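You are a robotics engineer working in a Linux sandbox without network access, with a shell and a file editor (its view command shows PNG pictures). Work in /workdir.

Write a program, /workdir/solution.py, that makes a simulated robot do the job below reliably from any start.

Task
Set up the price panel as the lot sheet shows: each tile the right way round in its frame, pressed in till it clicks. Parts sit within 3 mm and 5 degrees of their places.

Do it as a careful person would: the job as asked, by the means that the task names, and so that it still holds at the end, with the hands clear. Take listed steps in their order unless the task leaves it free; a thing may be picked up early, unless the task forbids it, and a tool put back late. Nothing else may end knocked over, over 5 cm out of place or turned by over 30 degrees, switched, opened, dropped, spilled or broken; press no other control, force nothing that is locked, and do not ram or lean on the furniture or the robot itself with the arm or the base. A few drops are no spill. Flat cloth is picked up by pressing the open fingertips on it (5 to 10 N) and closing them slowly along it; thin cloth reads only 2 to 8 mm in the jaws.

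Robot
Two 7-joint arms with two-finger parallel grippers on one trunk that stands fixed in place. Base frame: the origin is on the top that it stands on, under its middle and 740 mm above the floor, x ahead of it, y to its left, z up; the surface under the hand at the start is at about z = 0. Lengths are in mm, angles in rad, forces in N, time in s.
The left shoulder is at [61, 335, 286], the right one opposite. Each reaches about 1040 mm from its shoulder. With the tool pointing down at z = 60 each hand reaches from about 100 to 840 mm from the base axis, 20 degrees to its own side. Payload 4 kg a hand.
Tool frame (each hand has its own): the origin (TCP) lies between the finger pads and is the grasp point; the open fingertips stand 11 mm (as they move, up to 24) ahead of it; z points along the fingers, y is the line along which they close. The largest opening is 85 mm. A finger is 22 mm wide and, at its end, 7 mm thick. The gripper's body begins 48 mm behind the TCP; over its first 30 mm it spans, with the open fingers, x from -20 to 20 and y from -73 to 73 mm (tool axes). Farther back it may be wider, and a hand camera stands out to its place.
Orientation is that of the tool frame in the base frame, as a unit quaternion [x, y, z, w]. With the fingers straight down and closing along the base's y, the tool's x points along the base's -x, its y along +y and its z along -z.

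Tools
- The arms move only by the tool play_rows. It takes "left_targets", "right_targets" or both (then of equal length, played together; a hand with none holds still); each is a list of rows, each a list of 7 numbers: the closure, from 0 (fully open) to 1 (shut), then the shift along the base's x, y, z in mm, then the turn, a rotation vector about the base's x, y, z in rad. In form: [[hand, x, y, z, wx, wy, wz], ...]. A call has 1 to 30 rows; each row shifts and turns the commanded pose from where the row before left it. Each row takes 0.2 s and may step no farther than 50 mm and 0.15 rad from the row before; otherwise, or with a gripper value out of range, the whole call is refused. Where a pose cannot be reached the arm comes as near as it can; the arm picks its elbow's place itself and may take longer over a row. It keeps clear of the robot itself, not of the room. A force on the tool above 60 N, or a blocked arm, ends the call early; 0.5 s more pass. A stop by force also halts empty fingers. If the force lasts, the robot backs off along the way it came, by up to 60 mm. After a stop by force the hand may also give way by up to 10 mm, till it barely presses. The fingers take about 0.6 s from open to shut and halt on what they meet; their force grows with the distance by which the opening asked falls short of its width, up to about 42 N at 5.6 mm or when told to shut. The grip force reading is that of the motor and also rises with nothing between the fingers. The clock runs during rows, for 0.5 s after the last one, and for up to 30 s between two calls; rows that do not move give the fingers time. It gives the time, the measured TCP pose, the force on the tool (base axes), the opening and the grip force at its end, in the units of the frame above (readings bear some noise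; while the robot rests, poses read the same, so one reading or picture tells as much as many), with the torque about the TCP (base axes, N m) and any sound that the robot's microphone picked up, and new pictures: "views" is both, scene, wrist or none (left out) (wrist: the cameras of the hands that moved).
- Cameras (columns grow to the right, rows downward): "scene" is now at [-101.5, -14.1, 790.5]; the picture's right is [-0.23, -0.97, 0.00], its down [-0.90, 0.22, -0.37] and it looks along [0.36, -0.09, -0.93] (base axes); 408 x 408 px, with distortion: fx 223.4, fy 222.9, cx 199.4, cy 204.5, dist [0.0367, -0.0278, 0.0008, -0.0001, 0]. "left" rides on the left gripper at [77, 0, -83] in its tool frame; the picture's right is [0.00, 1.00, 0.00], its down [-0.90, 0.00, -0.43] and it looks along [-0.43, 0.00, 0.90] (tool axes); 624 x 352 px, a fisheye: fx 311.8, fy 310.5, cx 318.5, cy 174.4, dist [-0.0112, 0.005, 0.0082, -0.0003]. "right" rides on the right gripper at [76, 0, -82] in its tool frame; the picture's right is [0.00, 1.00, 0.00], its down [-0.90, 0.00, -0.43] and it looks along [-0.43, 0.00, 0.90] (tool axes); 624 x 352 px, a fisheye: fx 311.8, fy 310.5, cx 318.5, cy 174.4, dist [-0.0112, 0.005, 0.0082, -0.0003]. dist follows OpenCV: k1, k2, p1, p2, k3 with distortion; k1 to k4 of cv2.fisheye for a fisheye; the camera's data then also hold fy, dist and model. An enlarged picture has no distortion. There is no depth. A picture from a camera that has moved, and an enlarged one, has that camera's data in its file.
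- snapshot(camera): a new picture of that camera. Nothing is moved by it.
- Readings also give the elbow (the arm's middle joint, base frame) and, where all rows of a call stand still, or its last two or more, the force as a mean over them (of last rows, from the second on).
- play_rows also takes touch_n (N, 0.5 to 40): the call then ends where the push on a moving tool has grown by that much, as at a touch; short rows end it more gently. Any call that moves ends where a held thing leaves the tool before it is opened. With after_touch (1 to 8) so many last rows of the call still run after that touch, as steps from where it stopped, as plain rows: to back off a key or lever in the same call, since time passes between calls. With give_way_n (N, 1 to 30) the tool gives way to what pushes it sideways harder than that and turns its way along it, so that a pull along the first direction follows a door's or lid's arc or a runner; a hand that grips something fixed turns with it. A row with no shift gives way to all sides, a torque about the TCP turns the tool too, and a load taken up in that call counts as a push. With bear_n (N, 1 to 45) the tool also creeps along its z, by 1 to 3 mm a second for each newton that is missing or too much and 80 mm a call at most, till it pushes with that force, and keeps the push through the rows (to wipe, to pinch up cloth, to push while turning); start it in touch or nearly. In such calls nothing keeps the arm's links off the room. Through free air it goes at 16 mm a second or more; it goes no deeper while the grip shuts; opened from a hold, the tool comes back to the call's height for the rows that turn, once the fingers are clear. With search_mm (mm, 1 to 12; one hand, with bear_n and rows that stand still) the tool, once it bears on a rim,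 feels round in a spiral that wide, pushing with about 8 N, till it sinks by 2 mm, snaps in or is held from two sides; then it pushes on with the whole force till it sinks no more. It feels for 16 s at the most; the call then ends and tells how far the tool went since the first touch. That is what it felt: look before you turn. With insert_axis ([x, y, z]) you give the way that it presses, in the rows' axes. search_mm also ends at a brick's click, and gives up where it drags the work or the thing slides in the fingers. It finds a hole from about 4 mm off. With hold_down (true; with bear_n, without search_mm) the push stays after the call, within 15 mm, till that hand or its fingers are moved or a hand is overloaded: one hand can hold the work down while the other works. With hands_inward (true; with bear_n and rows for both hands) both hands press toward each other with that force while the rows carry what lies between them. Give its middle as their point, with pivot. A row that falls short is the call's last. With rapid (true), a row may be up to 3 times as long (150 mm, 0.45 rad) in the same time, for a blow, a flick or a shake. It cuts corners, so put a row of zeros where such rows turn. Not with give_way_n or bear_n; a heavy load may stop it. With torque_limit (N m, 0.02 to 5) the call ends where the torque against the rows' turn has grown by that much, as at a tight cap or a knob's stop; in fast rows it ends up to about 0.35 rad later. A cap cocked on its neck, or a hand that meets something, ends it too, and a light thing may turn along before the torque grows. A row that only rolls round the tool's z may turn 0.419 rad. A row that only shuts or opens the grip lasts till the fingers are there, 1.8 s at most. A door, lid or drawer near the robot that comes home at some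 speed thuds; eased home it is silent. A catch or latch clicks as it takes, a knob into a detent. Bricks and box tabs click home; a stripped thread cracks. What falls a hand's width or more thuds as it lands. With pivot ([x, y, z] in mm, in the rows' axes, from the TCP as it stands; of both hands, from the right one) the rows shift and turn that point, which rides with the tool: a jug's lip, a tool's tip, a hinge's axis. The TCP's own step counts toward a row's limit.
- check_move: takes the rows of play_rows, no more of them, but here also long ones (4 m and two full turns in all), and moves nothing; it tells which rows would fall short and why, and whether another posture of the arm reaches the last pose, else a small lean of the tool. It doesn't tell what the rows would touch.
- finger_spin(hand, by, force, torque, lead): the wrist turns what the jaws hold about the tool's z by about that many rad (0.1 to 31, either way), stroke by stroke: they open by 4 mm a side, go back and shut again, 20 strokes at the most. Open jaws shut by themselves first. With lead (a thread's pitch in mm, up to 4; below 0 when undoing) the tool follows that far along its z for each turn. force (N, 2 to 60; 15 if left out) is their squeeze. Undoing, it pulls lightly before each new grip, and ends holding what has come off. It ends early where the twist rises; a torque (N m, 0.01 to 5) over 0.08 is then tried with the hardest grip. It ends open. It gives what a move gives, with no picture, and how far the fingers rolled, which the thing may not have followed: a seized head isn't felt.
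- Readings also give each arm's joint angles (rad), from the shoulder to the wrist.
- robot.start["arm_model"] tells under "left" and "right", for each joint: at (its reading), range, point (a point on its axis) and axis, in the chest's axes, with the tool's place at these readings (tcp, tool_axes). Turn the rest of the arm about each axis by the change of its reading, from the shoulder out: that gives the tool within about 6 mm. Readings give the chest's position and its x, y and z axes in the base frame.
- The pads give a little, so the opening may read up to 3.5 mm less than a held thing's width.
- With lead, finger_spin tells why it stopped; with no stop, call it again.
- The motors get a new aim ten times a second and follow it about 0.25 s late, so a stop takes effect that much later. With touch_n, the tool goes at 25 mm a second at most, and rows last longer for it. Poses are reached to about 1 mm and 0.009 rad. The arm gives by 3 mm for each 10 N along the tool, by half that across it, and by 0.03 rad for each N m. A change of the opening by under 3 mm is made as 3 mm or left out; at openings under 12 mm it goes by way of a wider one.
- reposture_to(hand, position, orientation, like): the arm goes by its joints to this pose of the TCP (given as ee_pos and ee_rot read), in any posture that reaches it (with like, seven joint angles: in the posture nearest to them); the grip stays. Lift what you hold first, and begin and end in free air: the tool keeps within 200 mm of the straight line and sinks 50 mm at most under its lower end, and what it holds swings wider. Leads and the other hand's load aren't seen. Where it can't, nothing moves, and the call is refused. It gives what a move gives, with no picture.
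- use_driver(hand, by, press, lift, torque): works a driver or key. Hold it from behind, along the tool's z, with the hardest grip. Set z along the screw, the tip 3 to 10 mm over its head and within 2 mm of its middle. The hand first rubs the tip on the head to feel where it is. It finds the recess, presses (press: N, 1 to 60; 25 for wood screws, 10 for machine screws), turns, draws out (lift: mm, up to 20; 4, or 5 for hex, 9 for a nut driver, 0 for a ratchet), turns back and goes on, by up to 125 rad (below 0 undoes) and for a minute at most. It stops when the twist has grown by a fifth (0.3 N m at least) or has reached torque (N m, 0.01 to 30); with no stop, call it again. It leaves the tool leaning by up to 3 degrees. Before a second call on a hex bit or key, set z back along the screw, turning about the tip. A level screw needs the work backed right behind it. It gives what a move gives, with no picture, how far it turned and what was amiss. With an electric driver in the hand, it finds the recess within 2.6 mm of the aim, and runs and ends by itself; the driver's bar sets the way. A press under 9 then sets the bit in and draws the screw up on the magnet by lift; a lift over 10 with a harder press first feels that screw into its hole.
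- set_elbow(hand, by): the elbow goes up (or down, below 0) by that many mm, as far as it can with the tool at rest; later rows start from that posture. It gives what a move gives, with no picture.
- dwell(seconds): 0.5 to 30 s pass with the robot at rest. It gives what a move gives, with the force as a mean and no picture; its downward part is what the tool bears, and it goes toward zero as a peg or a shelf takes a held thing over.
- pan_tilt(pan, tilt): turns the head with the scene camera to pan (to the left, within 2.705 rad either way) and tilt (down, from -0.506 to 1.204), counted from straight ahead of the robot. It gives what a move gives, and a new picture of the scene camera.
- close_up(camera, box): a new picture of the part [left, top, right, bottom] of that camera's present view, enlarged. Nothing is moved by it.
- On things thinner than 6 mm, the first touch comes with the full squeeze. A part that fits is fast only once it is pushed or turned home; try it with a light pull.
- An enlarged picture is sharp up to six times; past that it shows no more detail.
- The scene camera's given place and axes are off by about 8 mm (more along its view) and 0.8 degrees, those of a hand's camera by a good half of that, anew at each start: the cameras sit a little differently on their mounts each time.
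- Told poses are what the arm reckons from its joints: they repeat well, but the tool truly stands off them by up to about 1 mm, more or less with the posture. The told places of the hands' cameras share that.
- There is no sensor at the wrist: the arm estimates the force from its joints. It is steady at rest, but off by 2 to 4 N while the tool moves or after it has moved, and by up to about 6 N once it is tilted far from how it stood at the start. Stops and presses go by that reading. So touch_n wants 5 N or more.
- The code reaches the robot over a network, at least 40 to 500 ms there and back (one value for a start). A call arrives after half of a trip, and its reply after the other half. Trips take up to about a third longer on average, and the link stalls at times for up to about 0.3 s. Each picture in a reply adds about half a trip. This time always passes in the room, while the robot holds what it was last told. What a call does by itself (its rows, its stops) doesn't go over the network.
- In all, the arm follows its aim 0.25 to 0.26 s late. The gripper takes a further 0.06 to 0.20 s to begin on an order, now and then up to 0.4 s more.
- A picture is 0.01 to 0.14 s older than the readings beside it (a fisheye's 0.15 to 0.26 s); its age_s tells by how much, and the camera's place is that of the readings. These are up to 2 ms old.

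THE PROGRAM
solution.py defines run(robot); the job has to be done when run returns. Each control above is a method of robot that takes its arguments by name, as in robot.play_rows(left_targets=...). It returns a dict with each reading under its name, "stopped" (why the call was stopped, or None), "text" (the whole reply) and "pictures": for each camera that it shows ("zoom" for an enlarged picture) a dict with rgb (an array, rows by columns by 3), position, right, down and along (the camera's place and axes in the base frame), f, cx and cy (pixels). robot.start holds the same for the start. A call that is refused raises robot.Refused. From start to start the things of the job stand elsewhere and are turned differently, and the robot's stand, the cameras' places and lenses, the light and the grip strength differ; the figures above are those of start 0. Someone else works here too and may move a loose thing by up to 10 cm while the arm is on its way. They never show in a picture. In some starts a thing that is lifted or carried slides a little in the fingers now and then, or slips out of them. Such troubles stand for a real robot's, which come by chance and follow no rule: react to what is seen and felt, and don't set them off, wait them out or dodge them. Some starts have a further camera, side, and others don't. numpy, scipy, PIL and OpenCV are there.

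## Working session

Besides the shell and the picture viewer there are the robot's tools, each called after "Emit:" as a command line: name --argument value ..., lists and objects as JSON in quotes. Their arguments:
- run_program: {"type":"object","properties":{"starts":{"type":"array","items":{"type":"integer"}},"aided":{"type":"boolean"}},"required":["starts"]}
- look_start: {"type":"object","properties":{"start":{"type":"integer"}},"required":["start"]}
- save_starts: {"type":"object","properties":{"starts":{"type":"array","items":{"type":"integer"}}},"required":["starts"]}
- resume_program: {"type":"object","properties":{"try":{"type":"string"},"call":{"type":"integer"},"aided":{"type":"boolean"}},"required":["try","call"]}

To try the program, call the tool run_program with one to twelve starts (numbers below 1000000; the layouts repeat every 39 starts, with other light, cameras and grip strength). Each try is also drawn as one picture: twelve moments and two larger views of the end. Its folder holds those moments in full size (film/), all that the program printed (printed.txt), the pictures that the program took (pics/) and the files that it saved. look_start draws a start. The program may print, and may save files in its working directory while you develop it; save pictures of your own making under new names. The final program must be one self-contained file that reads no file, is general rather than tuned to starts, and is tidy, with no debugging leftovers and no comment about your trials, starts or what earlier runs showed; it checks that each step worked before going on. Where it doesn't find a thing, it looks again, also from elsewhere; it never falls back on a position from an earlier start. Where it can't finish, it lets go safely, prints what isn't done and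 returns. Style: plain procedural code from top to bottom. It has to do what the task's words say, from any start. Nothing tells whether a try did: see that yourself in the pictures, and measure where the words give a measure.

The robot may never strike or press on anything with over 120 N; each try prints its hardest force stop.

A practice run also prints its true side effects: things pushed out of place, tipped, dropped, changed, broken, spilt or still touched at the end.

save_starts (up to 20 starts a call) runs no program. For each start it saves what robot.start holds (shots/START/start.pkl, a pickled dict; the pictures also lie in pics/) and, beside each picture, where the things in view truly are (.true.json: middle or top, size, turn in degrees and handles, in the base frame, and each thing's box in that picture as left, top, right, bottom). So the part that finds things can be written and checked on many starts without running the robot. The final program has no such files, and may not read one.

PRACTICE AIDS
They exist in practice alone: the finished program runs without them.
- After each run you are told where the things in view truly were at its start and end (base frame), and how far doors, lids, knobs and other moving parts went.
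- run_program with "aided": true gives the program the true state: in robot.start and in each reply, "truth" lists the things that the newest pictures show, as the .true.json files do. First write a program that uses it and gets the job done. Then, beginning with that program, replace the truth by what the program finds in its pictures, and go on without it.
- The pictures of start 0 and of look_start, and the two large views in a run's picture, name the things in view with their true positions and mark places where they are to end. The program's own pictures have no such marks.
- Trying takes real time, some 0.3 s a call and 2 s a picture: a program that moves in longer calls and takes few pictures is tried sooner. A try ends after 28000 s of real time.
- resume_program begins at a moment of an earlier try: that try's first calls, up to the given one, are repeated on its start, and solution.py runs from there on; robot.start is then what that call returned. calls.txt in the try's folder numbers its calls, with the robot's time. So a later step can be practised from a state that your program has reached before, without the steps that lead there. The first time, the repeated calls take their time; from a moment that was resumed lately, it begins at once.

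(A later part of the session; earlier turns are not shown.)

```bash
cd /workdir && cat dev/parts/40_look.py
```

```text
# ---------------------------------------------------------------- what lies on the table

def frame_pose(panel, slot):
    """Where the face of a tile lies once it is seated in this frame."""
    return panel @ make_pose((*FRAMES[slot][:2], TILE_THICKNESS))


def at_height(pose, height):
    return flat_pose(*pose[:2, 3], height, yaw_of(pose))


def filled_frames(rig):
    """The seated tile for each frame that has one, and None for a frame with a loose tile over it."""
    loose = carry(np.linalg.inv(rig.panel), np.reshape([tile.pose[:3, 3] for tile in rig.tiles.values()], (-1, 3)))
    covered = [slot for slot, frame in enumerate(FRAMES) if (np.abs(loose[:, :2] - frame[:2]) < frame[2:]).all(1).any()]
    return {**dict.fromkeys(covered), **rig.seated}


def things_gap(rig, points, but):
    """How far each set of points stays from the panel and from all tiles but the named one."""
    boxes = [(at_height(rig.panel, RIM_TOP), PANEL_SIZE)]
    boxes += [(tile.pose, TILES[name][:2]) for name, tile in rig.tiles.items() if name != but]
    boxes += [(frame_pose(rig.panel, slot), FRAMES[slot][2:]) for slot in rig.seated]
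    gaps = []
    for pose, size in boxes:
        local = carry(np.linalg.inv(pose), points)
        beside = (np.abs(local[..., :2]) - np.divide(size, 2)).max(-1)
        gaps.append(np.maximum(beside, 4 * local[..., 2]).min(-1))
    return np.min(gaps, 0)


def footprint(name, pose):
    """Points on the table under a tile's outline."""
    return carry(pose, border_edges(*TILES[name][:2], 6.0)[0]) * [1, 1, 0]


def is_known(rig, name):
    return name in rig.tiles and rig.tiles[name].sure


def note_tile(rig, tile):
    """Enters a sighting, unless it is a doubtful one of a tile or a place that is known better."""
    if tile is None or tile.name in rig.seated.values():
        return
    rivals = [known for known in rig.tiles.values() if known.name == tile.name
              or np.linalg.norm(known.pose[:3, 3] - tile.pose[:3, 3]) < 10]
    if tile.sure or not any(known.sure for known in rivals):
        for known in rivals:
            if known.name != tile.name and known.sure is not None:
                del rig.tiles[known.name]
        rig.tiles[tile.name] = tile
    if tile.sure:
        rig.spots.append(tile.pose[:2, 3])


def note_tiles(rig, view):
    """Enters the tiles that the view shows on the table."""
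    for colour, middle, angle, extent in tile_blobs(view):
        spot = np.array([[*middle, TILE_THICKNESS]])
        on_panel = (np.abs(carry(np.linalg.inv(rig.panel), spot)[0, :2]) < np.divide(PANEL_SIZE, 2)).all()
        if not on_panel and passes_sheet(rig, view.pose[:3, 3], spot)[0]:
            note_tile(rig, identify(view, colour, middle, angle, extent))


def locate_tile(rig, view, name, guess, search, turns):
    """Finds a tile near a guess, be it on the table or on top of something. Returns a record or None."""
    pattern = template(name, 1.0)[1:-1, 1:-1]
    matches = [match(view, guess @ flat_pose(0, 0, 0, turn), pattern, search) for turn in turns]
    eye, tiles = view.pose[:3, 3], []
    for score, pose in sorted(matches, key=lambda found: -found[0])[:1 + len(turns) // 20]:
        ray = (pose[:3, 3] - eye) / (pose[2, 3] - eye[2])
        flat, *raised = (flat_pose(*(eye + ray * (z - eye[2])), yaw_of(pose)) for z in (TILE_THICKNESS, 17, 23, 29))
        tile = fit_tile(view, name, flat)
        if tile is None or not tile.sure or things_gap(rig, footprint(name, tile.pose), name) < -1.5:
            tile = best_of([tile, *(fit_tile(view, name, start, ANY_WAY, (4, 2.5, 1.5, 1)) for start in (pose, *raised))])
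        if tile and tile.name == name and 5 < tile.pose[2, 3] < 45:
            tiles.append(tile)
    tile = best_of(tiles)
    if tile and abs(tile.pose[2, 3] - TILE_THICKNESS) > 0.1:
        zoom = close_up(rig, view, carry(tile.pose, corners(*TILES[name][:2])), 10)
        keep(rig, zoom)  #DEV
        tile = fit_tile(zoom, name, tile.pose, ANY_WAY, (2.5, 1.5, 1, 1))
    return tile if tile and tile.name == name else None


# ---------------------------------------------------------------- looking

def snapshot(rig, hand):
    """A picture from a hand's camera, with the parts of the robot that may hide things in it."""
    before = tool_pose(rig, hand)  #DEV
    remember(rig, rig.robot.dwell(seconds=0.5))
    if np.linalg.norm(pose_step(before, tool_pose(rig, hand))[0]) > 0.25: print("    settled by", pose_step(before, tool_pose(rig, hand))[0].round(2))  #DEV
    reply = rig.robot.snapshot(camera=hand)
    spy(reply)  #DEV
    view = make_view(reply["pictures"][hand], rig.mount[hand])
    centres, radii, _ = arm_balls(rig, hand, joints_of(rig, hand), gap_of(rig, hand))
    apart = np.linalg.norm(centres[0] - view.pose[:3, 3], axis=1) > radii + 25
    view.hand = hand
    view.balls = np.vstack([robot_balls(rig, hand, joints_of(rig, other(hand))), column_balls(rig, hand),
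                            np.c_[centres[0], radii][apart]])
    keep(rig, view)  #DEV
    return view


def close_up(rig, view, points, border=8):
    """An enlarged picture of the part of the hand camera's present view that holds the points."""
    pixels = project(view, points)
    middle = (pixels.min(0) + pixels.max(0)) / 2
    half = np.minimum(np.maximum(np.ptp(pixels, axis=0) / 2 + border, 40), view.size / 2 - 1)
    middle = np.clip(middle, half, view.size - 1 - half)
    box = [int(value) for value in (*(middle - half), *(middle + half))]
    return make_view(rig.robot.close_up(camera=view.hand, box=box)["pictures"]["zoom"], rig.mount[view.hand])


def passes_sheet(rig, eyes, points):
    if rig.sheet is None:
        return np.ones(len(points - eyes), bool)
    return sheet_gap(rig, eyes + np.linspace(0, 1, 30)[:, None, None] * (points - eyes)).min(0) > 0


def passes_balls(balls, eyes, points):
    eyes, lines = np.broadcast_arrays(eyes, points - eyes)
    to_balls = balls[:, :3] - eyes[:, None]
    along = ((to_balls * lines[:, None]).sum(2) / (lines ** 2).sum(1)[:, None]).clip(0, 1)
    return (np.linalg.norm(to_balls - along[..., None] * lines[:, None], axis=2) > balls[:, 3]).all(1)


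def well_seen(rig, view, points):
    """Whether a tile at each of these points would show whole and large enough to be read."""
    eye = view.pose[:3, 3]
    fineness = view.focal[0] * (eye[2] - points[:, 2]) / ((points - eye) ** 2).sum(1)
    return ((fineness > 0.48) & in_picture(view, project(view, points), 35) & passes_sheet(rig, eye, points)
            & passes_balls(view.balls + [0, 0, 0, 10], eye, points))


def look_at(rig, face, distance, earlier, hands=HANDS):
    """Brings a camera before a face, placed unlike in the earlier views. Returns its view or None."""
    cameras, costs = [], []
    for lean in (0, 0.3, 0.6, 0.9):
        for bearing in np.arange(8 if lean else 1) * np.pi / 4:
            side = make_pose(turn=(lean * np.cos(bearing), lean * np.sin(bearing), 0))
            for roll in np.arange(8) * np.pi / 4:
                aim = face @ side @ flat_pose(0, 0, 0, roll)
                for stretch in (1.0, 1.3):
                    cameras.append(aim @ make_pose((0, 0, distance * stretch), (np.pi - 0.1, 0, 0)))
                    costs.append(2.5 * lean + 4 * (stretch - 1))
    cameras, costs = np.array(cameras), np.array(costs) + rig.random.uniform(0, 0.2, len(costs))
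    for view in earlier:
        apart = Rotation.from_matrix(view.pose[:3, :3].T @ cameras[:, :3, :3]).magnitude()
        away = np.linalg.norm(cameras[:, :3, 3] - view.pose[:3, 3], axis=1) / distance
        costs += 4 * np.clip(1 - apart / 1.4, 0, 1) + 4 * np.clip(1 - away / 0.6, 0, 1)
    target, choices = carry(face, [[0, 0, 12]]), []
    for hand in hands:
        balls = np.vstack([robot_balls(rig, hand, parked_joints(rig, other(hand))), column_balls(rig, hand)])
        clear = passes_balls(balls + [0, 0, 0, 12], cameras[:, :3, 3], target) & passes_sheet(rig, cameras[:, :3, 3], target)
        if clear.any():
            joints, efforts = postures(rig, hand, cameras[clear] @ np.linalg.inv(CAMERA_IN_TOOL), 85, floor=60)
            totals = costs[clear] + efforts + 1.0 * (hand != rig.active)
            choices += [(totals[k], hand, joints[k]) for k in np.argsort(totals)[:3] if totals[k] < np.inf]
    for total, hand, joints in sorted(choices, key=lambda choice: choice[0])[:3]:
        if go_to(rig, hand, joints):
            print(f"  look {hand} at {face[:3, 3].round()} cost {total:.1f} t={rig.reading['t']}")  #DEV
            set_opening(rig, hand, 85)
            earlier.append(snapshot(rig, hand))
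            return earlier[-1]
    print("  no look at", face[:3, 3].round())  #DEV
    return None


def note_panel(rig, pose):
    if pose is not None:
        rig.panel = at_height(pose, PANEL_FLOOR)
        rig.spots.append(pose[:2, 3])
    return pose is not None


def sees_panel(rig, view):
    """Whether the view shows the panel. If so, its pose is brought up to date."""
    return note_panel(rig, find_panel(view, rig.panel, NEARLY_ON_TABLE, filled_frames(rig)))


def note_sheet(rig, picture):
    if picture is not None:
        foot = at_height(picture, 0) @ make_pose((-SHEET_PICTURE_AT[0], -SHEET_PICTURE_AT[1], 0))
        rig.sheet = foot
        rig.spots.append(foot[:2, 3])
    return picture is not None


def find_panel_and_sheet(rig):
    """Looks round from above, first by turning the raised hands and then from other places."""
    def inspect(view):
        if rig.panel is None:
            note_panel(rig, find_panel(view, None, LOOSELY_ON_TABLE, {}))
        if rig.sheet is None:
            note_sheet(rig, find_sheet_picture(view, None))
        return rig.panel is not None and rig.sheet is not None

    for hand in HANDS:
        lift(rig, hand, max(10, 370 - tool_pose(rig, hand)[2, 3]))
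    for turn in (0, 1.57, 1.57):
        for hand in HANDS:
            joints = joints_of(rig, hand)
            joints[6] -= turn * np.sign(rig.chain[hand].at[6])
            if (turn == 0 or travel(rig, hand, joints)) and inspect(snapshot(rig, hand)):
                return True
    earlier = []
    for spot in 2 * [(300, -100), (600, -100), (450, -330), (450, 300)]:
        view = look_at(rig, flat_pose(*spot, 60, 0), 450, earlier)
        if view and inspect(view):
            return True
    return False


def find_panel_again(rig):
    """Measures the panel anew. Returns the view in which it was found, or None."""
    earlier = []
    for distance in (330, 420, 420, 500):
        view = look_at(rig, rig.panel, distance, earlier)
        if view and sees_panel(rig, view):
            return view
    return None


def fit_mount(sightings):
    """The correction of a camera's mount and the panel's pose that best explain (view, pose) pairs.

    Also gives the misfit in the worst of the views.
    """
    guess = at_height(sightings[-1][1], PANEL_FLOOR)
    gauges = [measure_edges(view, pose, panel_edges(view, pose, {}), 3.0)[0] for view, pose in sightings]

    def poses(x):
        return make_pose(x[:3], x[3:6]), guess @ flat_pose(x[6], x[7], 0, x[8])

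    def misfits(x):
        mount, panel = poses(x)
        return [distances(SimpleNamespace(**{**vars(view), "pose": view.pose @ mount}), panel) - x[9]
                for (view, _), distances in zip(sightings, gauges)]

    x, _ = solve(lambda x: np.concatenate(misfits(x)), (6, 6, 12, 0.012, 0.012, 0.012, 20, 20, 0.1, 0.3), 0.1, 10)
    print("  mount", x[:6].round(3), [round(np.percentile(np.abs(m), 70), 2) for m in misfits(x)])  #DEV
    return (*poses(x), max(np.percentile(np.abs(misfit), 70) for misfit in misfits(x)))


def calibrate(rig, hand):
    """Finds how the hand's camera truly sits, from views of the panel taken several ways round.

    Returns the views, corrected, or None. Views that disagree, as after a move of the panel, are redone.
    """
    earlier, sightings = [], []
    for _ in range(10):
        view = look_at(rig, rig.panel, 320, earlier[-3:], [hand])
        if view is None:
            continue
        earlier.append(view)
        pose = find_panel(view, rig.panel, LOOSELY_ON_TABLE, {})
        if pose is None:
            continue
        sightings = sightings[-2:] + [(view, pose)]
        rig.panel = at_height(pose, PANEL_FLOOR)
        if len(sightings) < 3:
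            continue
        mount, panel, misfit = fit_mount(sightings)
        if misfit < 2.0:
            rig.mount[hand] = mount
            note_panel(rig, panel)
            for view in earlier:
                view.pose = view.pose @ mount
            return earlier
    return None


def read_sheet(rig):
    """The tile that the lot sheet shows in each frame that could be read."""
    wanted, earlier, scale = {}, [], SHEET_PICTURE_SCALE
    for distance in (360, 320, 420, 320, 420):
        view = look_at(rig, rig.sheet @ PICTURE_ON_SHEET, distance, earlier)
        picture = view and find_sheet_picture(view, rig.sheet @ PICTURE_ON_SHEET)
        if not note_sheet(rig, picture):
            continue
        zoom = close_up(rig, view, carry(picture, corners(*PANEL_SIZE) * scale))
        for slot, (x, y, *size) in enumerate(FRAMES):
            name, score, lead = read_face(zoom, picture @ make_pose((x * scale, y * scale, 0)), size, 3, scale)
            print(f"   read {name} {score:.2f} {lead:.2f}", end="")  #DEV
            if score > 0.7 and lead > 0.08:
                wanted[slot] = name
        print()  #DEV
        if len(wanted) == len(FRAMES):
            break
    return wanted


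def search_table(rig, names, earlier):
    """Looks over the table, outward from what is known on it, till the named tiles are found."""
    grid = raster(1800, 1800, 1 / 36) + [*rig.panel[:2, 3], TILE_THICKNESS]
    cells = grid.reshape(-1, 3)
    feet = np.array([(0, 0)] + [rig.chain[hand].points[0, :2] for hand in HANDS])
    from_feet = np.linalg.norm(cells[:, None, :2] - feet, axis=2).min(1)
    unseen = 1.0 * ((from_feet > 65) & (from_feet < 1100) & (sheet_gap(rig, cells) > 10)
                    & (carry(np.linalg.inv(rig.sheet), cells)[:, 1] < SHEET_SIZE[1] / 2))
    for view in earlier:
        note_tiles(rig, view)
        unseen[well_seen(rig, view, cells)] *= 0.1
    for _ in range(20):
        print("  missing", [name for name in names if not is_known(rig, name)])  #DEV
        if all(is_known(rig, name) for name in names):
            break
        from_known = np.linalg.norm(cells[:, None, :2] - np.array(rig.spots), axis=2).min(1)
        promise = unseen * np.exp(-from_known / 100)
        promise *= ndimage.gaussian_filter(promise.reshape(grid.shape[:2]), 2.0).ravel() ** 2
        target = cells[promise.argmax()]
        doubts = [rig.tiles[name] for name in names if name in rig.tiles and rig.tiles[name].sure is False]
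        if doubts:
            target = rig.tiles.pop(doubts[0].name).pose[:3, 3]
        unseen[np.linalg.norm(cells - target, axis=1) < 80] *= 0.3
        view = look_at(rig, make_pose(target), 260 if doubts else 360, [])
        if view:
            note_tiles(rig, view)
            unseen[well_seen(rig, view, cells)] *= 0.1


def find_tile_again(rig, name):
    """Looks for a tile round where it was last, and then all over the table."""
    earlier = []
    last = rig.tiles.pop(name).pose if name in rig.tiles else None
    for distance in () if last is None else (300, 380, 300):
        view = look_at(rig, at_height(last, TILE_THICKNESS), distance, earlier)
        if view is None:
            continue
        sees_panel(rig, view)
        note_tiles(rig, view)
        if not is_known(rig, name) or things_gap(rig, footprint(name, rig.tiles[name].pose), name) < 0:
            note_tile(rig, locate_tile(rig, view, name, at_height(last, 17), 110, np.arange(90) * np.pi / 45))
        if is_known(rig, name):
            return
    search_table(rig, [name], earlier)
```

```bash
cd /workdir && cat dev/parts/50_plan.py dev/parts/60_job.py dev/parts/80_dev.py; cat dev/build.sh
```

```text
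# ---------------------------------------------------------------- choosing grips

LOOK_HEIGHT = 60.0


def finger_gap(rig, name, tools, span, opening):
    """How far the fingers, closed on a span or opened wider, stay from the things about."""
    points = [(x, side * y, tip_length(span) - back) for x in (-11, -4, 4, 11) for side in (-1, 1)
              for y in (span / 2 + 3, opening / 2 + 7.5) for back in (0, 7, 14, 21)]
    return things_gap(rig, carry(tools, points), name)


def tool_over(x, depth, tilt, span):
    """The tool, leaning about its closing line, with the fingertips this far under a face at x."""
    tip = make_pose((x - 10 * np.sin(tilt), 0, 11 * abs(np.sin(tilt)) - depth), (0, tilt, 0))
    return tip @ HAND_DOWN @ make_pose((0, 0, -tip_length(span)))


def grips(name, depth):
    """The ways to hold a tile: the tool's pose in the tile's frame, the span, the tilt and a cost."""
    width, height = TILES[name][:2]
    for quarter in range(4):
        span, length = (width, height) if quarter % 2 else (height, width)
        if span > 60:
            continue
        far = length / 2 - 14
        for tilt in (0, 0.25, -0.25, 0.5, -0.5, 0.75, -0.75, 0.9, 1.05):
            for x in (0, far / 2, -far / 2, far, -far) if length > 60 else (0, far, -far) if far > 5 else (0,):
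                pose = flat_pose(0, 0, 0, quarter * np.pi / 2) @ tool_over(x, depth, tilt, span)
                yield SimpleNamespace(pose=pose, span=span, tilt=tilt, cost=2.5 * abs(tilt) + abs(x) / 25)


def ways_to_pick(rig, name, pose):
    """The grips that a hand can take on the tile at this pose, the cheapest first."""
    ways, depth = [], 7.7 if pose[2, 3] < TILE_THICKNESS + 3 else 6.0
    for span in TILES[name][:2]:
        options = [grip for grip in grips(name, depth) if grip.span == span]
        if not options:
            continue
        tools = pose @ np.array([grip.pose for grip in options])
        room = finger_gap(rig, name, tools, span, span + 10)
        for hand in HANDS:
            joints, costs = postures(rig, hand, tools, span + 10, LOOK_HEIGHT)
            costs += np.clip(4 - room, 0, None) * 0.6 + 0.7 * (hand != rig.active)
            ways += [SimpleNamespace(hand=hand, grip=grip, joints=joints[k], cost=costs[k] + grip.cost)
                     for k, grip in enumerate(options) if costs[k] < np.inf and room[k] > -1]
    return sorted(ways, key=lambda way: way.cost)


def plan_direct(rig, name, slot, ways):
    """The best of the ways to pick that also serves to set the tile into its frame, or None."""
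    frame, plans = frame_pose(rig.panel, slot), []
    for hand in HANDS:
        for span in TILES[name][:2]:
            options = [way for way in ways if way.hand == hand and way.grip.span == span
                       and -0.3 < way.grip.tilt < 0.8]
            if not options:
                continue
            tools = frame @ np.array([way.grip.pose for way in options])
            joints, costs = postures(rig, hand, tools, span + 8, CARRY_HEIGHT - SEATED_TOP)
            room = finger_gap(rig, name, shifted(tools, (0, 0, 1.5)), span, span + 8)
            plans += [SimpleNamespace(**vars(way), goal=None, total=way.cost + costs[k] + way.grip.cost / 2
                                      + 0.15 * np.abs(joints[k] - way.joints).max())
                      for k, way in enumerate(options) if costs[k] < np.inf and room[k] > 2]
    return min(plans, key=lambda plan: plan.total, default=None)


def free_spots(rig, name):
    """Spots in the work area where the tile can lie turned any way, the handiest first."""
    spots = raster(900, 900, 1 / 30).reshape(-1, 3) + [*rig.panel[:2, 3], 0]
    normals, offsets = work_area(rig)
    radius = np.hypot(*TILES[name][:2]) / 2
    room = np.min([things_gap(rig, spots[:, None], name) - 10, sheet_gap(rig, spots) - 90,
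                   (offsets - spots[:, :2] @ normals.T).min(1) + radius,
                   np.linalg.norm(spots, axis=1) - 150], 0) - radius
    reach = np.array([np.linalg.norm(spots[:, :2] - rig.chain[hand].points[1, :2], axis=1) for hand in HANDS])
    cost = np.abs(reach - 480).min(0) + 0.5 * np.linalg.norm(spots - rig.tiles[name].pose[:3, 3], axis=1)
    usable = (room > 8) & (reach.min(0) > 200)
    return spots[usable][np.argsort((cost - 4 * np.minimum(room, 25))[usable])]


def plan_staging(rig, name, slot, ways):
    """A way to pick the tile and a free spot to lay it on, from which it can go into its frame."""
    tried, plans = [], []
    for spot in free_spots(rig, name):
        if any(np.linalg.norm(spot - earlier) < 80 for earlier in tried):
            continue
        tried.append(spot)
        goals = np.array([flat_pose(*spot[:2], TILE_THICKNESS, yaw) for yaw in np.arange(12) * np.pi / 6])
        options = []
        for way in [way for hand in HANDS for way in [way for way in ways if way.hand == hand][:2]]:
            joints, costs = postures(rig, way.hand, goals @ way.grip.pose, way.grip.span + 10, LOOK_HEIGHT)
            options += zip(way.cost + costs + 0.25 * np.abs(joints - way.joints).max(1), goals, [way] * 12)
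        cost, goal, way = min(options, key=lambda option: option[0])
        onward = cost < np.inf and plan_direct(rig, name, slot, ways_to_pick(rig, name, goal))
        if onward:
            plans.append(SimpleNamespace(**vars(way), goal=goal, total=cost + onward.total))
        if len(plans) == 2 or len(tried) == 6:
            break
    return min(plans, key=lambda plan: plan.total, default=None)


def plan_move(rig, name, slot):
    """How to take the tile to its frame (goal None) or to a handier spot first, or None."""
    ways = ways_to_pick(rig, name, rig.tiles[name].pose)
    plans = [plan_direct(rig, name, slot, ways)]
    if ways and (plans[0] is None or plans[0].total > 8):
        plans.append(plan_staging(rig, name, slot, ways))
    return min(filter(None, plans), key=lambda plan: plan.total, default=None)
# ---------------------------------------------------------------- handling a tile

def lose_track(rig, name, pose):
    """Marks a tile as having to be looked for again, round this pose."""
    rig.tiles[name] = SimpleNamespace(name=name, pose=pose, sure=None)


def holds(rig, hand, span):
    return not rig.slipped and span - 5 < gap_of(rig, hand) < span + 2


def take_hold(rig, hand, name, in_hand):
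    """Records where the tile sits in the tool's frame."""
    rig.in_hand[hand] = in_hand
    rig.load[hand] = carry(in_hand, corners(*TILES[name][:2]) - [0, 0, TILE_THICKNESS])


def let_go(rig, hand, name, span):
    """Opens the fingers round a tile that rests on something, and raises the hand clear of it."""
    pose = tool_pose(rig, hand) @ rig.in_hand[hand]
    if holds(rig, hand, span):
        rig.tiles[name] = SimpleNamespace(name=name, pose=pose, sure=True)
        set_opening(rig, hand, span + 8)
    else:
        print(f"{name} has slipped out of the fingers")
        lose_track(rig, name, pose)
    rig.in_hand[hand], rig.load[hand] = None, np.zeros((0, 3))
    lift(rig, hand, 24)


def pick_up(rig, name, plan):
    """Looks at the tile from close by, grips it and lifts it. Returns whether the hand holds it."""
    hand, grip, expected = plan.hand, plan.grip, rig.tiles[name].pose
    if not go_to(rig, hand, plan.joints):
        return False
    set_opening(rig, hand, grip.span + 10)
    view = snapshot(rig, hand)
    note_tiles(rig, view)
    tile = locate_tile(rig, view, name, expected, 14, (-0.1, 0, 0.1))
    if tile is None or not tile.sure:
        print("  not there", tile and tile.score)  #DEV
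        lose_track(rig, name, rig.tiles[name].pose if name in rig.tiles else expected)
        return False
    note_tile(rig, tile)
    shift, turn = pose_step(expected, tile.pose)
    tool = tile.pose @ grip.pose
    print(f"  seen {tile.score:.2f} off {shift.round(1)} {np.degrees(turn).round(1)} room {finger_gap(rig, name, tool[None], grip.span, grip.span + 10)[0]:.1f}", true_error(rig, name, tile.pose))  #DEV
    if (np.linalg.norm(shift) > 8 or np.linalg.norm(turn) > 0.12
            or finger_gap(rig, name, tool[None], grip.span, grip.span + 10)[0] < -1.5):
        return False
    reached = settle(rig, hand, shifted(tool, (0, 0, 12)))
    if reached:
        glide(rig, hand, tool, 4.0, touch_n=10)
        reached = tool_pose(rig, hand)[2, 3] < tool[2, 3] + 2
    if reached:
        rig.slipped = False
        set_opening(rig, hand, 0)
    print(f"  grip {reached} gap {gap_of(rig, hand)} at {pose_step(tool, tool_pose(rig, hand))[0].round(1)}")  #DEV
    if not reached or not holds(rig, hand, grip.span):
        set_opening(rig, hand, grip.span + 10)
        lift(rig, hand, LOOK_HEIGHT)
        lose_track(rig, name, tile.pose)
        return False
    take_hold(rig, hand, name, np.linalg.inv(tool_pose(rig, hand)) @ tile.pose)
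    lift(rig, hand, max(20, CARRY_HEIGHT - tile.pose[2, 3]))
    if not holds(rig, hand, grip.span):
        let_go(rig, hand, name, grip.span)
    return rig.in_hand[hand] is not None


def carry_over(rig, hand, span, goal):
    """Takes the held tile to just above a pose. Returns whether it is there and still held."""
    joints, cost = postures(rig, hand, [goal @ np.linalg.inv(rig.in_hand[hand])], span + 8, CARRY_HEIGHT - goal[2, 3])
    return cost[0] < np.inf and travel(rig, hand, joints[0]) and holds(rig, hand, span)


def lay_down(rig, hand, name, span, goals):
    """Lays the held tile on the first of these poses that it gets to, or else where it is."""
    arrived = any(holds(rig, hand, span) and carry_over(rig, hand, span, goal) for goal in goals)
    if holds(rig, hand, span):
        touch_down(rig, hand, (tool_pose(rig, hand) @ rig.in_hand[hand])[2, 3] - TILE_THICKNESS + 1.5)
    let_go(rig, hand, name, span)
    pose = rig.tiles[name].pose
    print("  laid", arrived, pose[:3, 3].round(1))  #DEV
    if arrived and pose[2, 3] < TILE_THICKNESS + 4:
        rig.tiles[name].pose = at_height(pose, TILE_THICKNESS)
    else:
        lose_track(rig, name, pose)
    lift(rig, hand, 20)


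def measure_held(rig, view, name):
    """Measures how the tile sits in the fingers now. Returns whether it could."""
    tool = tool_pose(rig, view.hand)
    guess = tool @ rig.in_hand[view.hand]
    zoom = close_up(rig, view, carry(guess, corners(*TILES[name][:2])), 12)
    keep(rig, zoom)  #DEV
    fits = []
    for pitch in (0, 0.1, -0.1, 0.2, -0.2, 0.35, -0.35):
        start = match(zoom, guess @ make_pose(turn=(0, pitch, 0)), template(name), 12)[1]
        pose, agree = fit_pose(zoom, start, print_edges(name), (3, 3, 3, 0.02, 0.1, 0.03))
        fits.append((agree.mean(), pose))
        if agree.mean() > 0.8:
            break
    share, pose = max(fits, key=lambda fit: fit[0])
    print(f"  held {int(share * 500)}/{len(fits)}", *[v.round(2) for v in pose_step(np.eye(4), np.linalg.inv(guess) @ pose)], true_error(rig, name, pose))  #DEV
    if share > 0.45:
        take_hold(rig, view.hand, name, np.linalg.inv(tool) @ pose)
    return share > 0.45


def set_in(rig, hand, name, span, slot):
    """Sets the held tile into its frame and lets go. Returns False if it has not let go."""
    for _ in range(3):
        if not carry_over(rig, hand, span, frame_pose(rig.panel, slot)):
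            return False
        view = snapshot(rig, hand)
        if not measure_held(rig, view, name):
            return False
        panel = find_panel(view, rig.panel, NEARLY_ON_TABLE, {**filled_frames(rig), slot: None})
        print("  panel", panel is not None and [v.round(3) for v in pose_step(rig.panel, panel)], panel is not None and true_error(rig, "price panel", panel), STATS[4:])  #DEV
        if not note_panel(rig, panel):
            return False
        frame = at_height(frame_pose(panel, slot), frame_pose(panel, slot)[2, 3])
        shift, turn = pose_step(tool_pose(rig, hand) @ rig.in_hand[hand], frame)
        if np.linalg.norm(shift[:2]) > 6 or np.linalg.norm(turn) > 0.1:
            continue
        if not settle(rig, hand, shifted(frame, (0, 0, 7)) @ np.linalg.inv(rig.in_hand[hand]), 0.4):
            return False
        touched = touch_down(rig, hand, 12)
        proud = (tool_pose(rig, hand) @ rig.in_hand[hand])[2, 3] - frame[2, 3]
        print(f"  set in: touched {touched} proud {proud:.1f}")  #DEV
        if proud < 5 or not holds(rig, hand, span):
            let_go(rig, hand, name, span)
            return True
        lift(rig, hand, CARRY_HEIGHT - SEATED_TOP)
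    return False


def lies_in_frame(rig, name, slot):
    shift, turn = pose_step(frame_pose(rig.panel, slot), rig.tiles[name].pose)
    return np.linalg.norm(shift[:2]) < 2.5 and shift[2] < 5 and abs(turn[2]) < 0.06


def press_home(rig, name, slot):
    """Presses the tile with the closed fingertips. Returns whether it clicked in."""
    x, y, _ = frame_pose(rig.panel, slot)[:3, 3]
    choices = []
    for hand in HANDS:
        yaws = yaw_of(tool_pose(rig, hand) @ HAND_DOWN) + np.arange(12) * np.pi / 6
        tools = [flat_pose(x, y, SEATED_TOP + tip_length(0), yaw) @ HAND_DOWN for yaw in yaws]
        joints, costs = postures(rig, hand, tools, 0, 16)
        choices.append((costs.min() + 2 * (hand != rig.active), hand, joints[costs.argmin()]))
    cost, hand, joints = min(choices, key=lambda choice: choice[0])
    set_opening(rig, hand, 0)
    if cost == np.inf or not go_to(rig, hand, joints):
        return False
    if touch_down(rig, hand, 25):
        print(f"  top {tool_pose(rig, hand)[2, 3] - tip_length(0):.1f}", end="")  #DEV
        for force in (30, 45):
            if not rig.clicked:
                play(rig, hand, [np.zeros(6)] * 9, bear_n=force)
                print(f"  bear {force}: top {tool_pose(rig, hand)[2, 3] - tip_length(0):.1f} F {rig.reading[hand + '_ft_force']}")  #DEV
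        if not rig.clicked:
            play(rig, hand, [(0, 0, -0.6, 0, 0, 0)] * 5 + [np.zeros(6)] * 2)
            print(f"  push: top {tool_pose(rig, hand)[2, 3] - tip_length(0):.1f} F {rig.reading[hand + '_ft_force']}")  #DEV
    else: print("  no touch")  #DEV
    lift(rig, hand, 35)
    return rig.clicked


def drag(rig, name):
    """Slides a tile that no grip fits to a handier place, with the closed fingertips on its face."""
    pose, (width, _, _) = rig.tiles[name].pose, TILES[name]
    outline, choices = carry(pose, border_edges(*TILES[name][:2], 6.0)[0] - [0, 0, TILE_THICKNESS - 2]), []
    least = min(5, things_gap(rig, outline, name) - 0.5)
    for bearing in np.arange(16) * np.pi / 8:
        pull = 70 * np.array([np.cos(bearing), np.sin(bearing), 0])
        way = outline + np.linspace(0.1, 1, 10)[:, None, None] * pull
        room = np.minimum(things_gap(rig, way, name), sheet_gap(rig, way).min(1))
        if room.min() < least:
            continue
        spot = carry(pose, [[np.sign(pull @ pose[:3, 0]) * (width / 2 - 15), 0, 0]])[0]
        leans = [(yaw, tilt) for yaw in np.arange(16) * np.pi / 8 for tilt in (0, 0.5, 0.8, 1.0, 1.1)]
        tools = np.array([flat_pose(*spot, yaw) @ tool_over(0, 0, tilt, 0) for yaw, tilt in leans])
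        gain = np.linalg.norm(spot + pull - rig.panel[:3, 3]) / 30 - min(room[-1], 20) / 10
        for hand in HANDS:
            joints, costs = postures(rig, hand, tools, 0, 25)
            costs += postures(rig, hand, shifted(tools, pull), 0)[1] + 2 * np.array(leans)[:, 1] + gain
            choices.append((costs.min(), hand, joints[costs.argmin()], pull))
    cost, hand, joints, pull = min(choices, key=lambda choice: choice[0], default=(np.inf, None, None, None))
    print("  drag", cost, hand, pull)  #DEV
    if cost < np.inf and go_to(rig, hand, joints):
        set_opening(rig, hand, 0)
        if touch_down(rig, hand, 34):
            lift(rig, hand, -2)
            print("  force", rig.reading[hand + "_ft_force"], tool_pose(rig, hand)[:3, 3])  #DEV
            glide(rig, hand, shifted(tool_pose(rig, hand), pull), 6.0)
            print("  force", rig.reading[hand + "_ft_force"], tool_pose(rig, hand)[:3, 3])  #DEV
            pose = shifted(pose, pull)
        lift(rig, hand, 50)
    lose_track(rig, name, pose)


def seat_tile(rig, name, slot):
    """Works on one tile till it has clicked into its frame. Returns whether it has."""
    rig.clicked, may_press = False, True
    for _ in range(8):
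        if not is_known(rig, name):
            find_tile_again(rig, name)
            if not is_known(rig, name):
                return False
            print("  found", rig.tiles[name].pose[:3, 3].round(1), rig.tiles[name].pose[:3, 2].round(2), true_error(rig, name, rig.tiles[name].pose))  #DEV
        origin = rig.tiles[name].pose
        if lies_in_frame(rig, name, slot) and may_press:
            if press_home(rig, name, slot):
                del rig.tiles[name]
                rig.seated[slot] = name
                return True
            may_press = False
            lose_track(rig, name, origin)
            continue
        plan = plan_move(rig, name, slot)
        print(f"{name} t={rig.reading['t']} at {origin[:3, 3].round()}", plan and (plan.hand, plan.grip.span, plan.grip.tilt, round(plan.total, 1), plan.goal is not None and plan.goal[:2, 3].round()))  #DEV
        if plan is None:
            drag(rig, name)
        elif pick_up(rig, name, plan):
            hand, span, may_press = plan.hand, plan.grip.span, True
            if plan.goal is not None:
                lay_down(rig, hand, name, span, [plan.goal, origin])
            elif not set_in(rig, hand, name, span, slot):
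                spots = [origin[:3, 3]] if origin[2, 3] < TILE_THICKNESS + 2 else []
                spots += list(free_spots(rig, name)[:3])
                lay_down(rig, hand, name, span, [flat_pose(x, y, TILE_THICKNESS, yaw_of(origin)) for x, y, _ in spots])
                if is_known(rig, name):
                    find_panel_again(rig)
    return False


# ---------------------------------------------------------------- the job

def easiest(rig, wanted, slots):
    def effort(slot):
        name = wanted[slot]
        plan = is_known(rig, name) and plan_direct(rig, name, slot, ways_to_pick(rig, name, rig.tiles[name].pose))
        return plan.total if plan else np.inf

    return min(slots, key=effort)


def check_panel(rig):
    """Looks whether each tile that was pressed in sits in its frame, and strikes off the others."""
    doubtful, earlier = dict(rig.seated), []
    for _ in range(3):
        view = doubtful and look_at(rig, rig.panel, 300, earlier)
        if not view or not sees_panel(rig, view):
            continue
        for slot, name in list(doubtful.items()):
            frame = frame_pose(rig.panel, slot)
            tile = fit_tile(view, name, frame)
            print(f"   {name}:", tile and (round(tile.score, 2), pose_step(frame, tile.pose)[0][:2].round(1).tolist()), end="")  #DEV
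            if tile and tile.name == name and np.linalg.norm(pose_step(frame, tile.pose)[0]) < 2.5:
                del doubtful[slot]
        print()  #DEV
    for slot, name in doubtful.items():
        del rig.seated[slot]
        lose_track(rig, name, frame_pose(rig.panel, slot))


def set_up_panel(rig):
    """Does the job. Returns a list of what is not done."""
    if not find_panel_and_sheet(rig):
        return ["nothing is set up: the panel or the lot sheet was not found"]
    views = []
    for hand in HANDS:
        taken = calibrate(rig, hand)
        if taken is None:
            return [f"nothing is set up: the {hand} camera could not be calibrated on the panel"]
        views += taken
    wanted = read_sheet(rig)
    print("The sheet shows:", ", ".join(wanted[slot] for slot in sorted(wanted)))
    search_table(rig, wanted.values(), views)
    print("panel", true_error(rig, "price panel", rig.panel), "sheet", true_error(rig, "lot sheet", rig.sheet))  #DEV
    for name, tile in rig.tiles.items(): print("  ", name, tile.pose[:2, 3].round(), round(tile.score, 2), tile.sure, true_error(rig, name, tile.pose))  #DEV
    if ONLY: wanted = {s: n for s, n in wanted.items() if n in ONLY}  #DEV
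    for _ in range(3):
        waiting = [slot for slot in wanted if slot not in rig.seated]
        if not waiting:
            break
        while waiting:
            slot = easiest(rig, wanted, waiting)
            waiting.remove(slot)
            seat_tile(rig, wanted[slot], slot)
        check_panel(rig)
    return [f"{wanted[slot]} is not in its frame" if slot in wanted else f"frame {slot + 1} could not be read on the sheet"
            for slot in range(len(FRAMES)) if slot not in rig.seated]


def run(robot):
    rig = make_rig(robot)
    undone = set_up_panel(rig)
    print("Not done: " + "; ".join(undone) if undone else "All tiles are pressed into their frames.")
    print("t", rig.reading["t"])  #DEV
import pickle, os  #DEV
np.set_printoptions(suppress=True, linewidth=200, legacy='1.25')  #DEV
def keep(rig, view):  #DEV
    rig.kept = getattr(rig, "kept", 0) + 1  #DEV
    os.makedirs("views", exist_ok=True)  #DEV
    d = {**vars(view), "rgb": view.rgb.astype(np.uint8), "grey": None, "t": rig.reading["t"], "panel": rig.panel, "sheet": rig.sheet, "seated": dict(rig.seated), "in_hand": dict(rig.in_hand), "tools": {h: tool_pose(rig, h) for h in HANDS}, "tiles": {n: t.pose for n, t in rig.tiles.items()}}  #DEV
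    d["rgb"] = cv2.imencode(".png", d["rgb"])[1]  #DEV
    pickle.dump(d, open(f"views/{rig.kept:03d}.pkl", "wb"))  #DEV
    print(f"[v{rig.kept}]", end="")  #DEV
TRUE_NAMES = {'hake tile':'MERLUZA','sea bass tile':'LUBINA','grade tile':'EXTRA','northern zone tile':'FAO 27','central zone tile':'FAO 34','wild caught tile':'SALVAJE','line caught tile':'ANZUELO','fresh tile':'FRESCO','number one tile':'1','number two tile':'2','number three tile':'3','number five tile':'5','number seven tile':'7','number nine tile':'9','unit tile':'EUR/kg'}  #DEV
TRUTH = {}  #DEV
def spy(reply):  #DEV
    for t in reply.get("truth") or []: TRUTH[TRUE_NAMES.get(t["name"], t["name"])] = t  #DEV
    return reply  #DEV
def true_error(rig, name, pose):  #DEV
    t = TRUTH.get(name)  #DEV
    if t is None or "centre" not in t: return ""  #DEV
    e = pose[:3, 3] - t["centre"] - np.array([0, 0, (5 if t['centre'][2] == 6 else 5.5) if name in TILES else 2 if "panel" in name else -133])  #DEV
    return f"ERR {e.round(1).tolist()} {(np.degrees(yaw_of(pose)) - t['yaw'] + 180) % 360 - 180:.1f} tilt {t.get('tilt')}"  #DEV
STATS = []  #DEV
ONLY = []  #DEV
#!/bin/bash
# usage: [FINAL=1] build.sh out part...   (joins parts with two blank lines; FINAL strips #DEV lines)
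cd /workdir; out=$1; shift
python3 - "$out" "$@" <<'P'
import sys,os
s='\n\n\n'.join(open(f).read().strip('\n') for f in sys.argv[2:])+'\n'
if os.environ.get('FINAL'):
    s=''.join(l for l in s.splitlines(True) if not l.rstrip().endswith('#DEV')).replace('Refused as refusal:','Refused:')
open(sys.argv[1],'w').write(s)
P
```

```bash
cd /workdir && cut -c1-220 runs/012_start10/printed.txt | sed -n 15,150p
```

```text
  missing ['FAO 27']
  look right at [ 850. -131.   11.] cost 0.4 t=71.6
    settled by [-0.3  0.4  0.8]
[v10]  missing []
panel ERR [0.5, -0.7, 0.0] 0.5 tilt 0 sheet ERR [1.7, 1.6, 0.0] 0.1 tilt 0
   FRESCO [604. -10.] 0.98 True ERR [-1.0, -0.2, 0.0] -0.0 tilt 0
   EUR/kg [ 288. -115.] 0.98 True ERR [0.9, -1.4, 0.0] 0.9 tilt 0
   2 [182. 216.] 0.99 True ERR [-1.1, -0.6, -0.0] -0.1 tilt 0
   5 [227. 151.] 0.99 True ERR [-0.3, -0.8, 0.0] 0.7 tilt 0
   7 [159. 120.] 0.98 True ERR [-1.2, -0.2, -0.0] -0.3 tilt 0
   3 [79. 34.] 0.96 True ERR [-0.6, -1.2, -0.0] 0.7 tilt 0
   9 [243.  24.] 0.99 True ERR [-0.2, -1.2, -0.0] -0.1 tilt 0
   1 [172.  -8.] 0.99 True ERR [-0.7, -1.9, -0.0] 0.3 tilt 0
   EXTRA [ 179. -247.] 0.95 True ERR [-0.3, -2.6, 0.0] 0.1 tilt 0
   LUBINA [694. 124.] 0.92 True ERR [3.6, -0.7, 0.0] -0.0 tilt 0
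   MERLUZA [727.  49.] 0.93 True ERR [4.1, -1.4, 0.0] -0.3 tilt 0
   SALVAJE [ 632. -105.] 0.99 True ERR [-0.4, -1.2, -0.0] 0.4 tilt 0
   ANZUELO [ 834. -146.] 0.99 True ERR [0.9, -0.0, -0.0] 0.4 tilt 0
   FAO 34 [860. 126.] 0.98 True ERR [-0.2, 0.9, -0.0] 0.9 tilt 0
   FAO 27 [982.   9.] 0.99 True ERR [0.5, 0.5, -0.0] -0.2 tilt 0
EXTRA t=72.8 at [ 179. -247.   11.] ('left', 34, 0, 2.7, False)
    path left 2
[v11]  seen 0.99 off [-1.   2.3  0. ] [-0.  -0.  -0.3] room 111.3 ERR [-1.4, -0.3, 0.0] -0.2 tilt 0
  grip True gap 34.0 at [ 0.5  0.6 -0.5]
    path left 2
    settled by [ 0.2 -0.3  0.1]
[v12][v13]  held 498/1 [ 1.2  -0.08  0.88] [ 0. -0. -0.] ERR [-0.3, -0.5, 1.3] -0.4 tilt 0
  panel False False [0.3, 1.0]
    path left 2
  laid True [ 178.8 -246.9   12.1]
  look left at [400.  67.   8.] cost 0.3 t=126.1
[v14]EXTRA t=128.6 at [ 179. -247.   11.] ('left', 34, 0, 1.9, False)
[v15]  seen 0.99 off [ 0.1 -1.3  0. ] [-0.  -0.   0.3] room 114.3 ERR [-1.2, -1.2, 0.0] 0.5 tilt 0
  grip True gap 34.0 at [0.1 0.  0.7]
    path left 3
    settled by [ 0.  -0.7  0.2]
[v16][v17]  held 499/1 [1.12 0.57 0.83] [ 0. -0. -0.] ERR [0.4, -0.4, 1.2] 0.0 tilt 0
  panel False False [0.23, 1.0]
    path left 4
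  laid True [ 178.5 -247.    11.7]
  look left at [399.  67.   8.] cost 0.3 t=177.2
[v18]EXTRA t=180.2 at [ 179. -247.   11.] ('left', 34, 0, 1.8, False)
[v19]  seen 0.99 off [ 0.  -1.6  0. ] [-0.  -0.  -0.2] room 114.6 ERR [-1.4, -0.5, 0.0] -0.0 tilt 0
  grip True gap 34.0 at [0.  0.3 0.3]
    path left 4
    settled by [ 0.4 -0.2  0.5]
[v20][v21]  held 499/1 [1.81 0.04 0.82] [-0. -0. -0.] ERR [0.2, -0.4, 0.2] 0.1 tilt 0
  panel False False [0.28, 0.98]
    path left 2
  laid True [ 178.8 -246.9   11.6]
  look left at [399.  67.   8.] cost 0.3 t=228.7
[v22]EXTRA t=231.7 at [ 179. -247.   11.] ('left', 34, 0, 1.8, False)
[v23]  seen 0.99 off [-0.3 -1.9  0. ] [-0.   0.   0.4] room 115.2 ERR [-0.5, -0.8, 0.0] 0.6 tilt 0
  grip True gap 0.0 at [-0.7  0.4 -0.2]
  look left at [ 178. -249.   11.] cost 0.3 t=251.1
[v24]  found [ 202.5 -302.9   11. ] [-0.  0.  1.] ERR [-0.5, -0.9, 0.0] 0.3 tilt 0
EXTRA t=254.1 at [ 203. -303.   11.] ('left', 34, 0, 1.6, False)
[v25]  seen 0.99 off [-0.9  0.1  0. ] [-0.  -0.  -0.3] room 155.3 ERR [-1.3, -0.8, 0.0] -0.0 tilt 0
  grip True gap 34.0 at [ 0.1  0.4 -0. ]
    path left 2
    refused left [ 1.24  1.06 -0.27  0.96  0.26  1.16  2.74] [ 0.69  0.05 -0.43  1.39 -0.34  0.88  0.88] it found no way there; nothing moved
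  laid True [ 202.4 -303.1   10.9]
    path left 3
  look left at [400.  67.   8.] cost 0.3 t=287.0
[v26]EXTRA t=289.5 at [ 202. -303.   11.] ('left', 34, 0, 1.8, False)
    path left 2
[v27]  seen 0.99 off [-0.5 -0.9  0. ] [-0. -0.  0.] room 156.2 ERR [-1.1, -1.0, 0.0] 0.1 tilt 0
  grip True gap 34.0 at [-0.2  0.1 -0.3]
    path left 2
    settled by [ 0.1  0.1 -0.3]
[v28][v29]  held 499/1 [1.35 0.48 1.17] [ 0. -0.  0.] ERR [-0.3, -0.2, 0.6] 0.1 tilt 0
  panel False False [0.25, 0.93]
    path left 2
  laid True [ 202.4 -303.6   12. ]
    path left 3
  look left at [399.  67.   8.] cost 0.3 t=337.6
[v30]EXTRA t=340.1 at [ 202. -304.   11.] ('left', 34, 0, 1.7, False)
    path left 2
[v31]  seen 0.99 off [ 0. -2.  0.] [-0.  -0.  -0.3] room 157.6 ERR [-0.6, -0.6, 0.0] -0.2 tilt 0
  grip True gap 34.0 at [-0.   0.1 -0.9]
    path left 2
    settled by [ 0.1  0.2 -0.5]
[v32][v33]  held 499/1 [1.71 0.2  1.03] [ 0.   -0.   -0.01] ERR [0.4, -0.9, 1.0] -0.3 tilt 0
  panel False False [0.27, 0.96]
    path left 3
  laid True [ 202.4 -304.    12.1]
    path left 2
  look left at [399.  67.   8.] cost 0.3 t=391.7
[v34]EXTRA t=394.2 at [ 202. -304.   11.] ('left', 34, 0, 1.8, False)
    path left 2
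[v35]  seen 0.99 off [-0.3 -2.   0. ] [-0.  -0.  -0.2] room 157.9 ERR [-0.9, -0.9, 0.0] 0.0 tilt 0
  grip True gap 34.0 at [-0.3  0.2  0.2]
    path left 2
    settled by [ 0.  -0.1  0.3]
[v36][v37]  held 499/1 [1.56 0.67 0.67] [ 0. -0.  0.] ERR [-0.1, -0.2, 1.3] 0.0 tilt 0
  panel False False [0.11, 1.0]
    path left 2
  laid True [ 202.2 -304.9   11.7]
    path left 3
  look left at [399.  67.   8.] cost 0.2 t=442.4
[v38]FAO 27 t=444.9 at [982.   9.  11.] None
  drag 17.699798140770504 left [-70.   0.   0.]
  look left at [982.   9.  11.] cost 0.9 t=463.9
[v39]  found [981.2   8.8  11. ] [ 0. -0.  1.] ERR [-0.8, -0.2, -0.0] -0.4 tilt 0
FAO 27 t=466.6 at [981.   9.  11.] None
  drag 16.67876901989749 left [-70.   0.   0.]
  look left at [981.   9.  11.] cost 0.9 t=480.2
[v40]  found [980.8   8.8  11. ] [ 0. -0.  1.] ERR [-0.2, -0.2, -0.0] -0.3 tilt 0
FAO 27 t=483.7 at [981.   9.  11.] None
  drag 16.67179642894293 left [-70.   0.   0.]
  look left at [981.   9.  11.] cost 0.9 t=496.3
[v41]  found [980.4   8.4  11. ] [ 0. -0.  1.] ERR [-0.6, -0.6, -0.0] -0.2 tilt 0
FAO 27 t=498.9 at [980.   8.  11.] None
  drag 16.649498460286946 left [-70.   0.   0.]
  look left at [980.   8.  11.] cost 0.9 t=511.4
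[v42]  found [979.8   9.   11. ] [ 0. -0.  1.] ERR [-1.2, 0.0, -0.0] -0.2 tilt 0
FAO 27 t=514.3 at [980.   9.  11.] None
  drag 16.631216917226997 left [-70.   0.   0.]
  force [-0.9, -0.5, 3.7] [958.9  48.6  33.9]
  force [1.2, 0.0, 2.8] [889.6  48.9  34. ]
  look left at [910.   9.  11.] cost 0.8 t=531.6
[v43]  found [916.5   9.7  11. ] [ 0. -0.  1.] ERR [-0.5, -0.3, -0.0] -0.0 tilt 0
FAO 27 t=534.3 at [917.  10.  11.] None
  drag 15.040868672255508 left [-64.67156728  26.78784027   0.        ]
  look left at [917.  10.  11.] cost 0.9 t=547.1
[v44]  found [916.   10.5  11. ] [ 0. -0.  1.] ERR [-1.0, -0.5, -0.0] 0.1 tilt 0
FAO 27 t=549.8 at [916.  11.  11.] None
  drag 15.09254099577923 left [-64.67156728  26.78784027   0.        ]
  look left at [916.  11.  11.] cost 0.9 t=563.5
[v45]  found [915.4  11.1  11. ] [0. 0. 1.] ERR [-0.6, 0.1, -0.0] -0.0 tilt 0
FAO 27 t=566.1 at [915.  11.  11.] None
  drag 15.236532767590592 left [-64.67156728  26.78784027   0.        ]
  force [-0.9, -0.3, 3.6] [892.8  45.9  34.1]
  force [1.7, -0.5, 3.7] [828.5  72.1  34.2]
EXTRA t=581.9 at [ 202. -305.   11.] ('left', 34, 0, 1.6, False)
    path left 2
```

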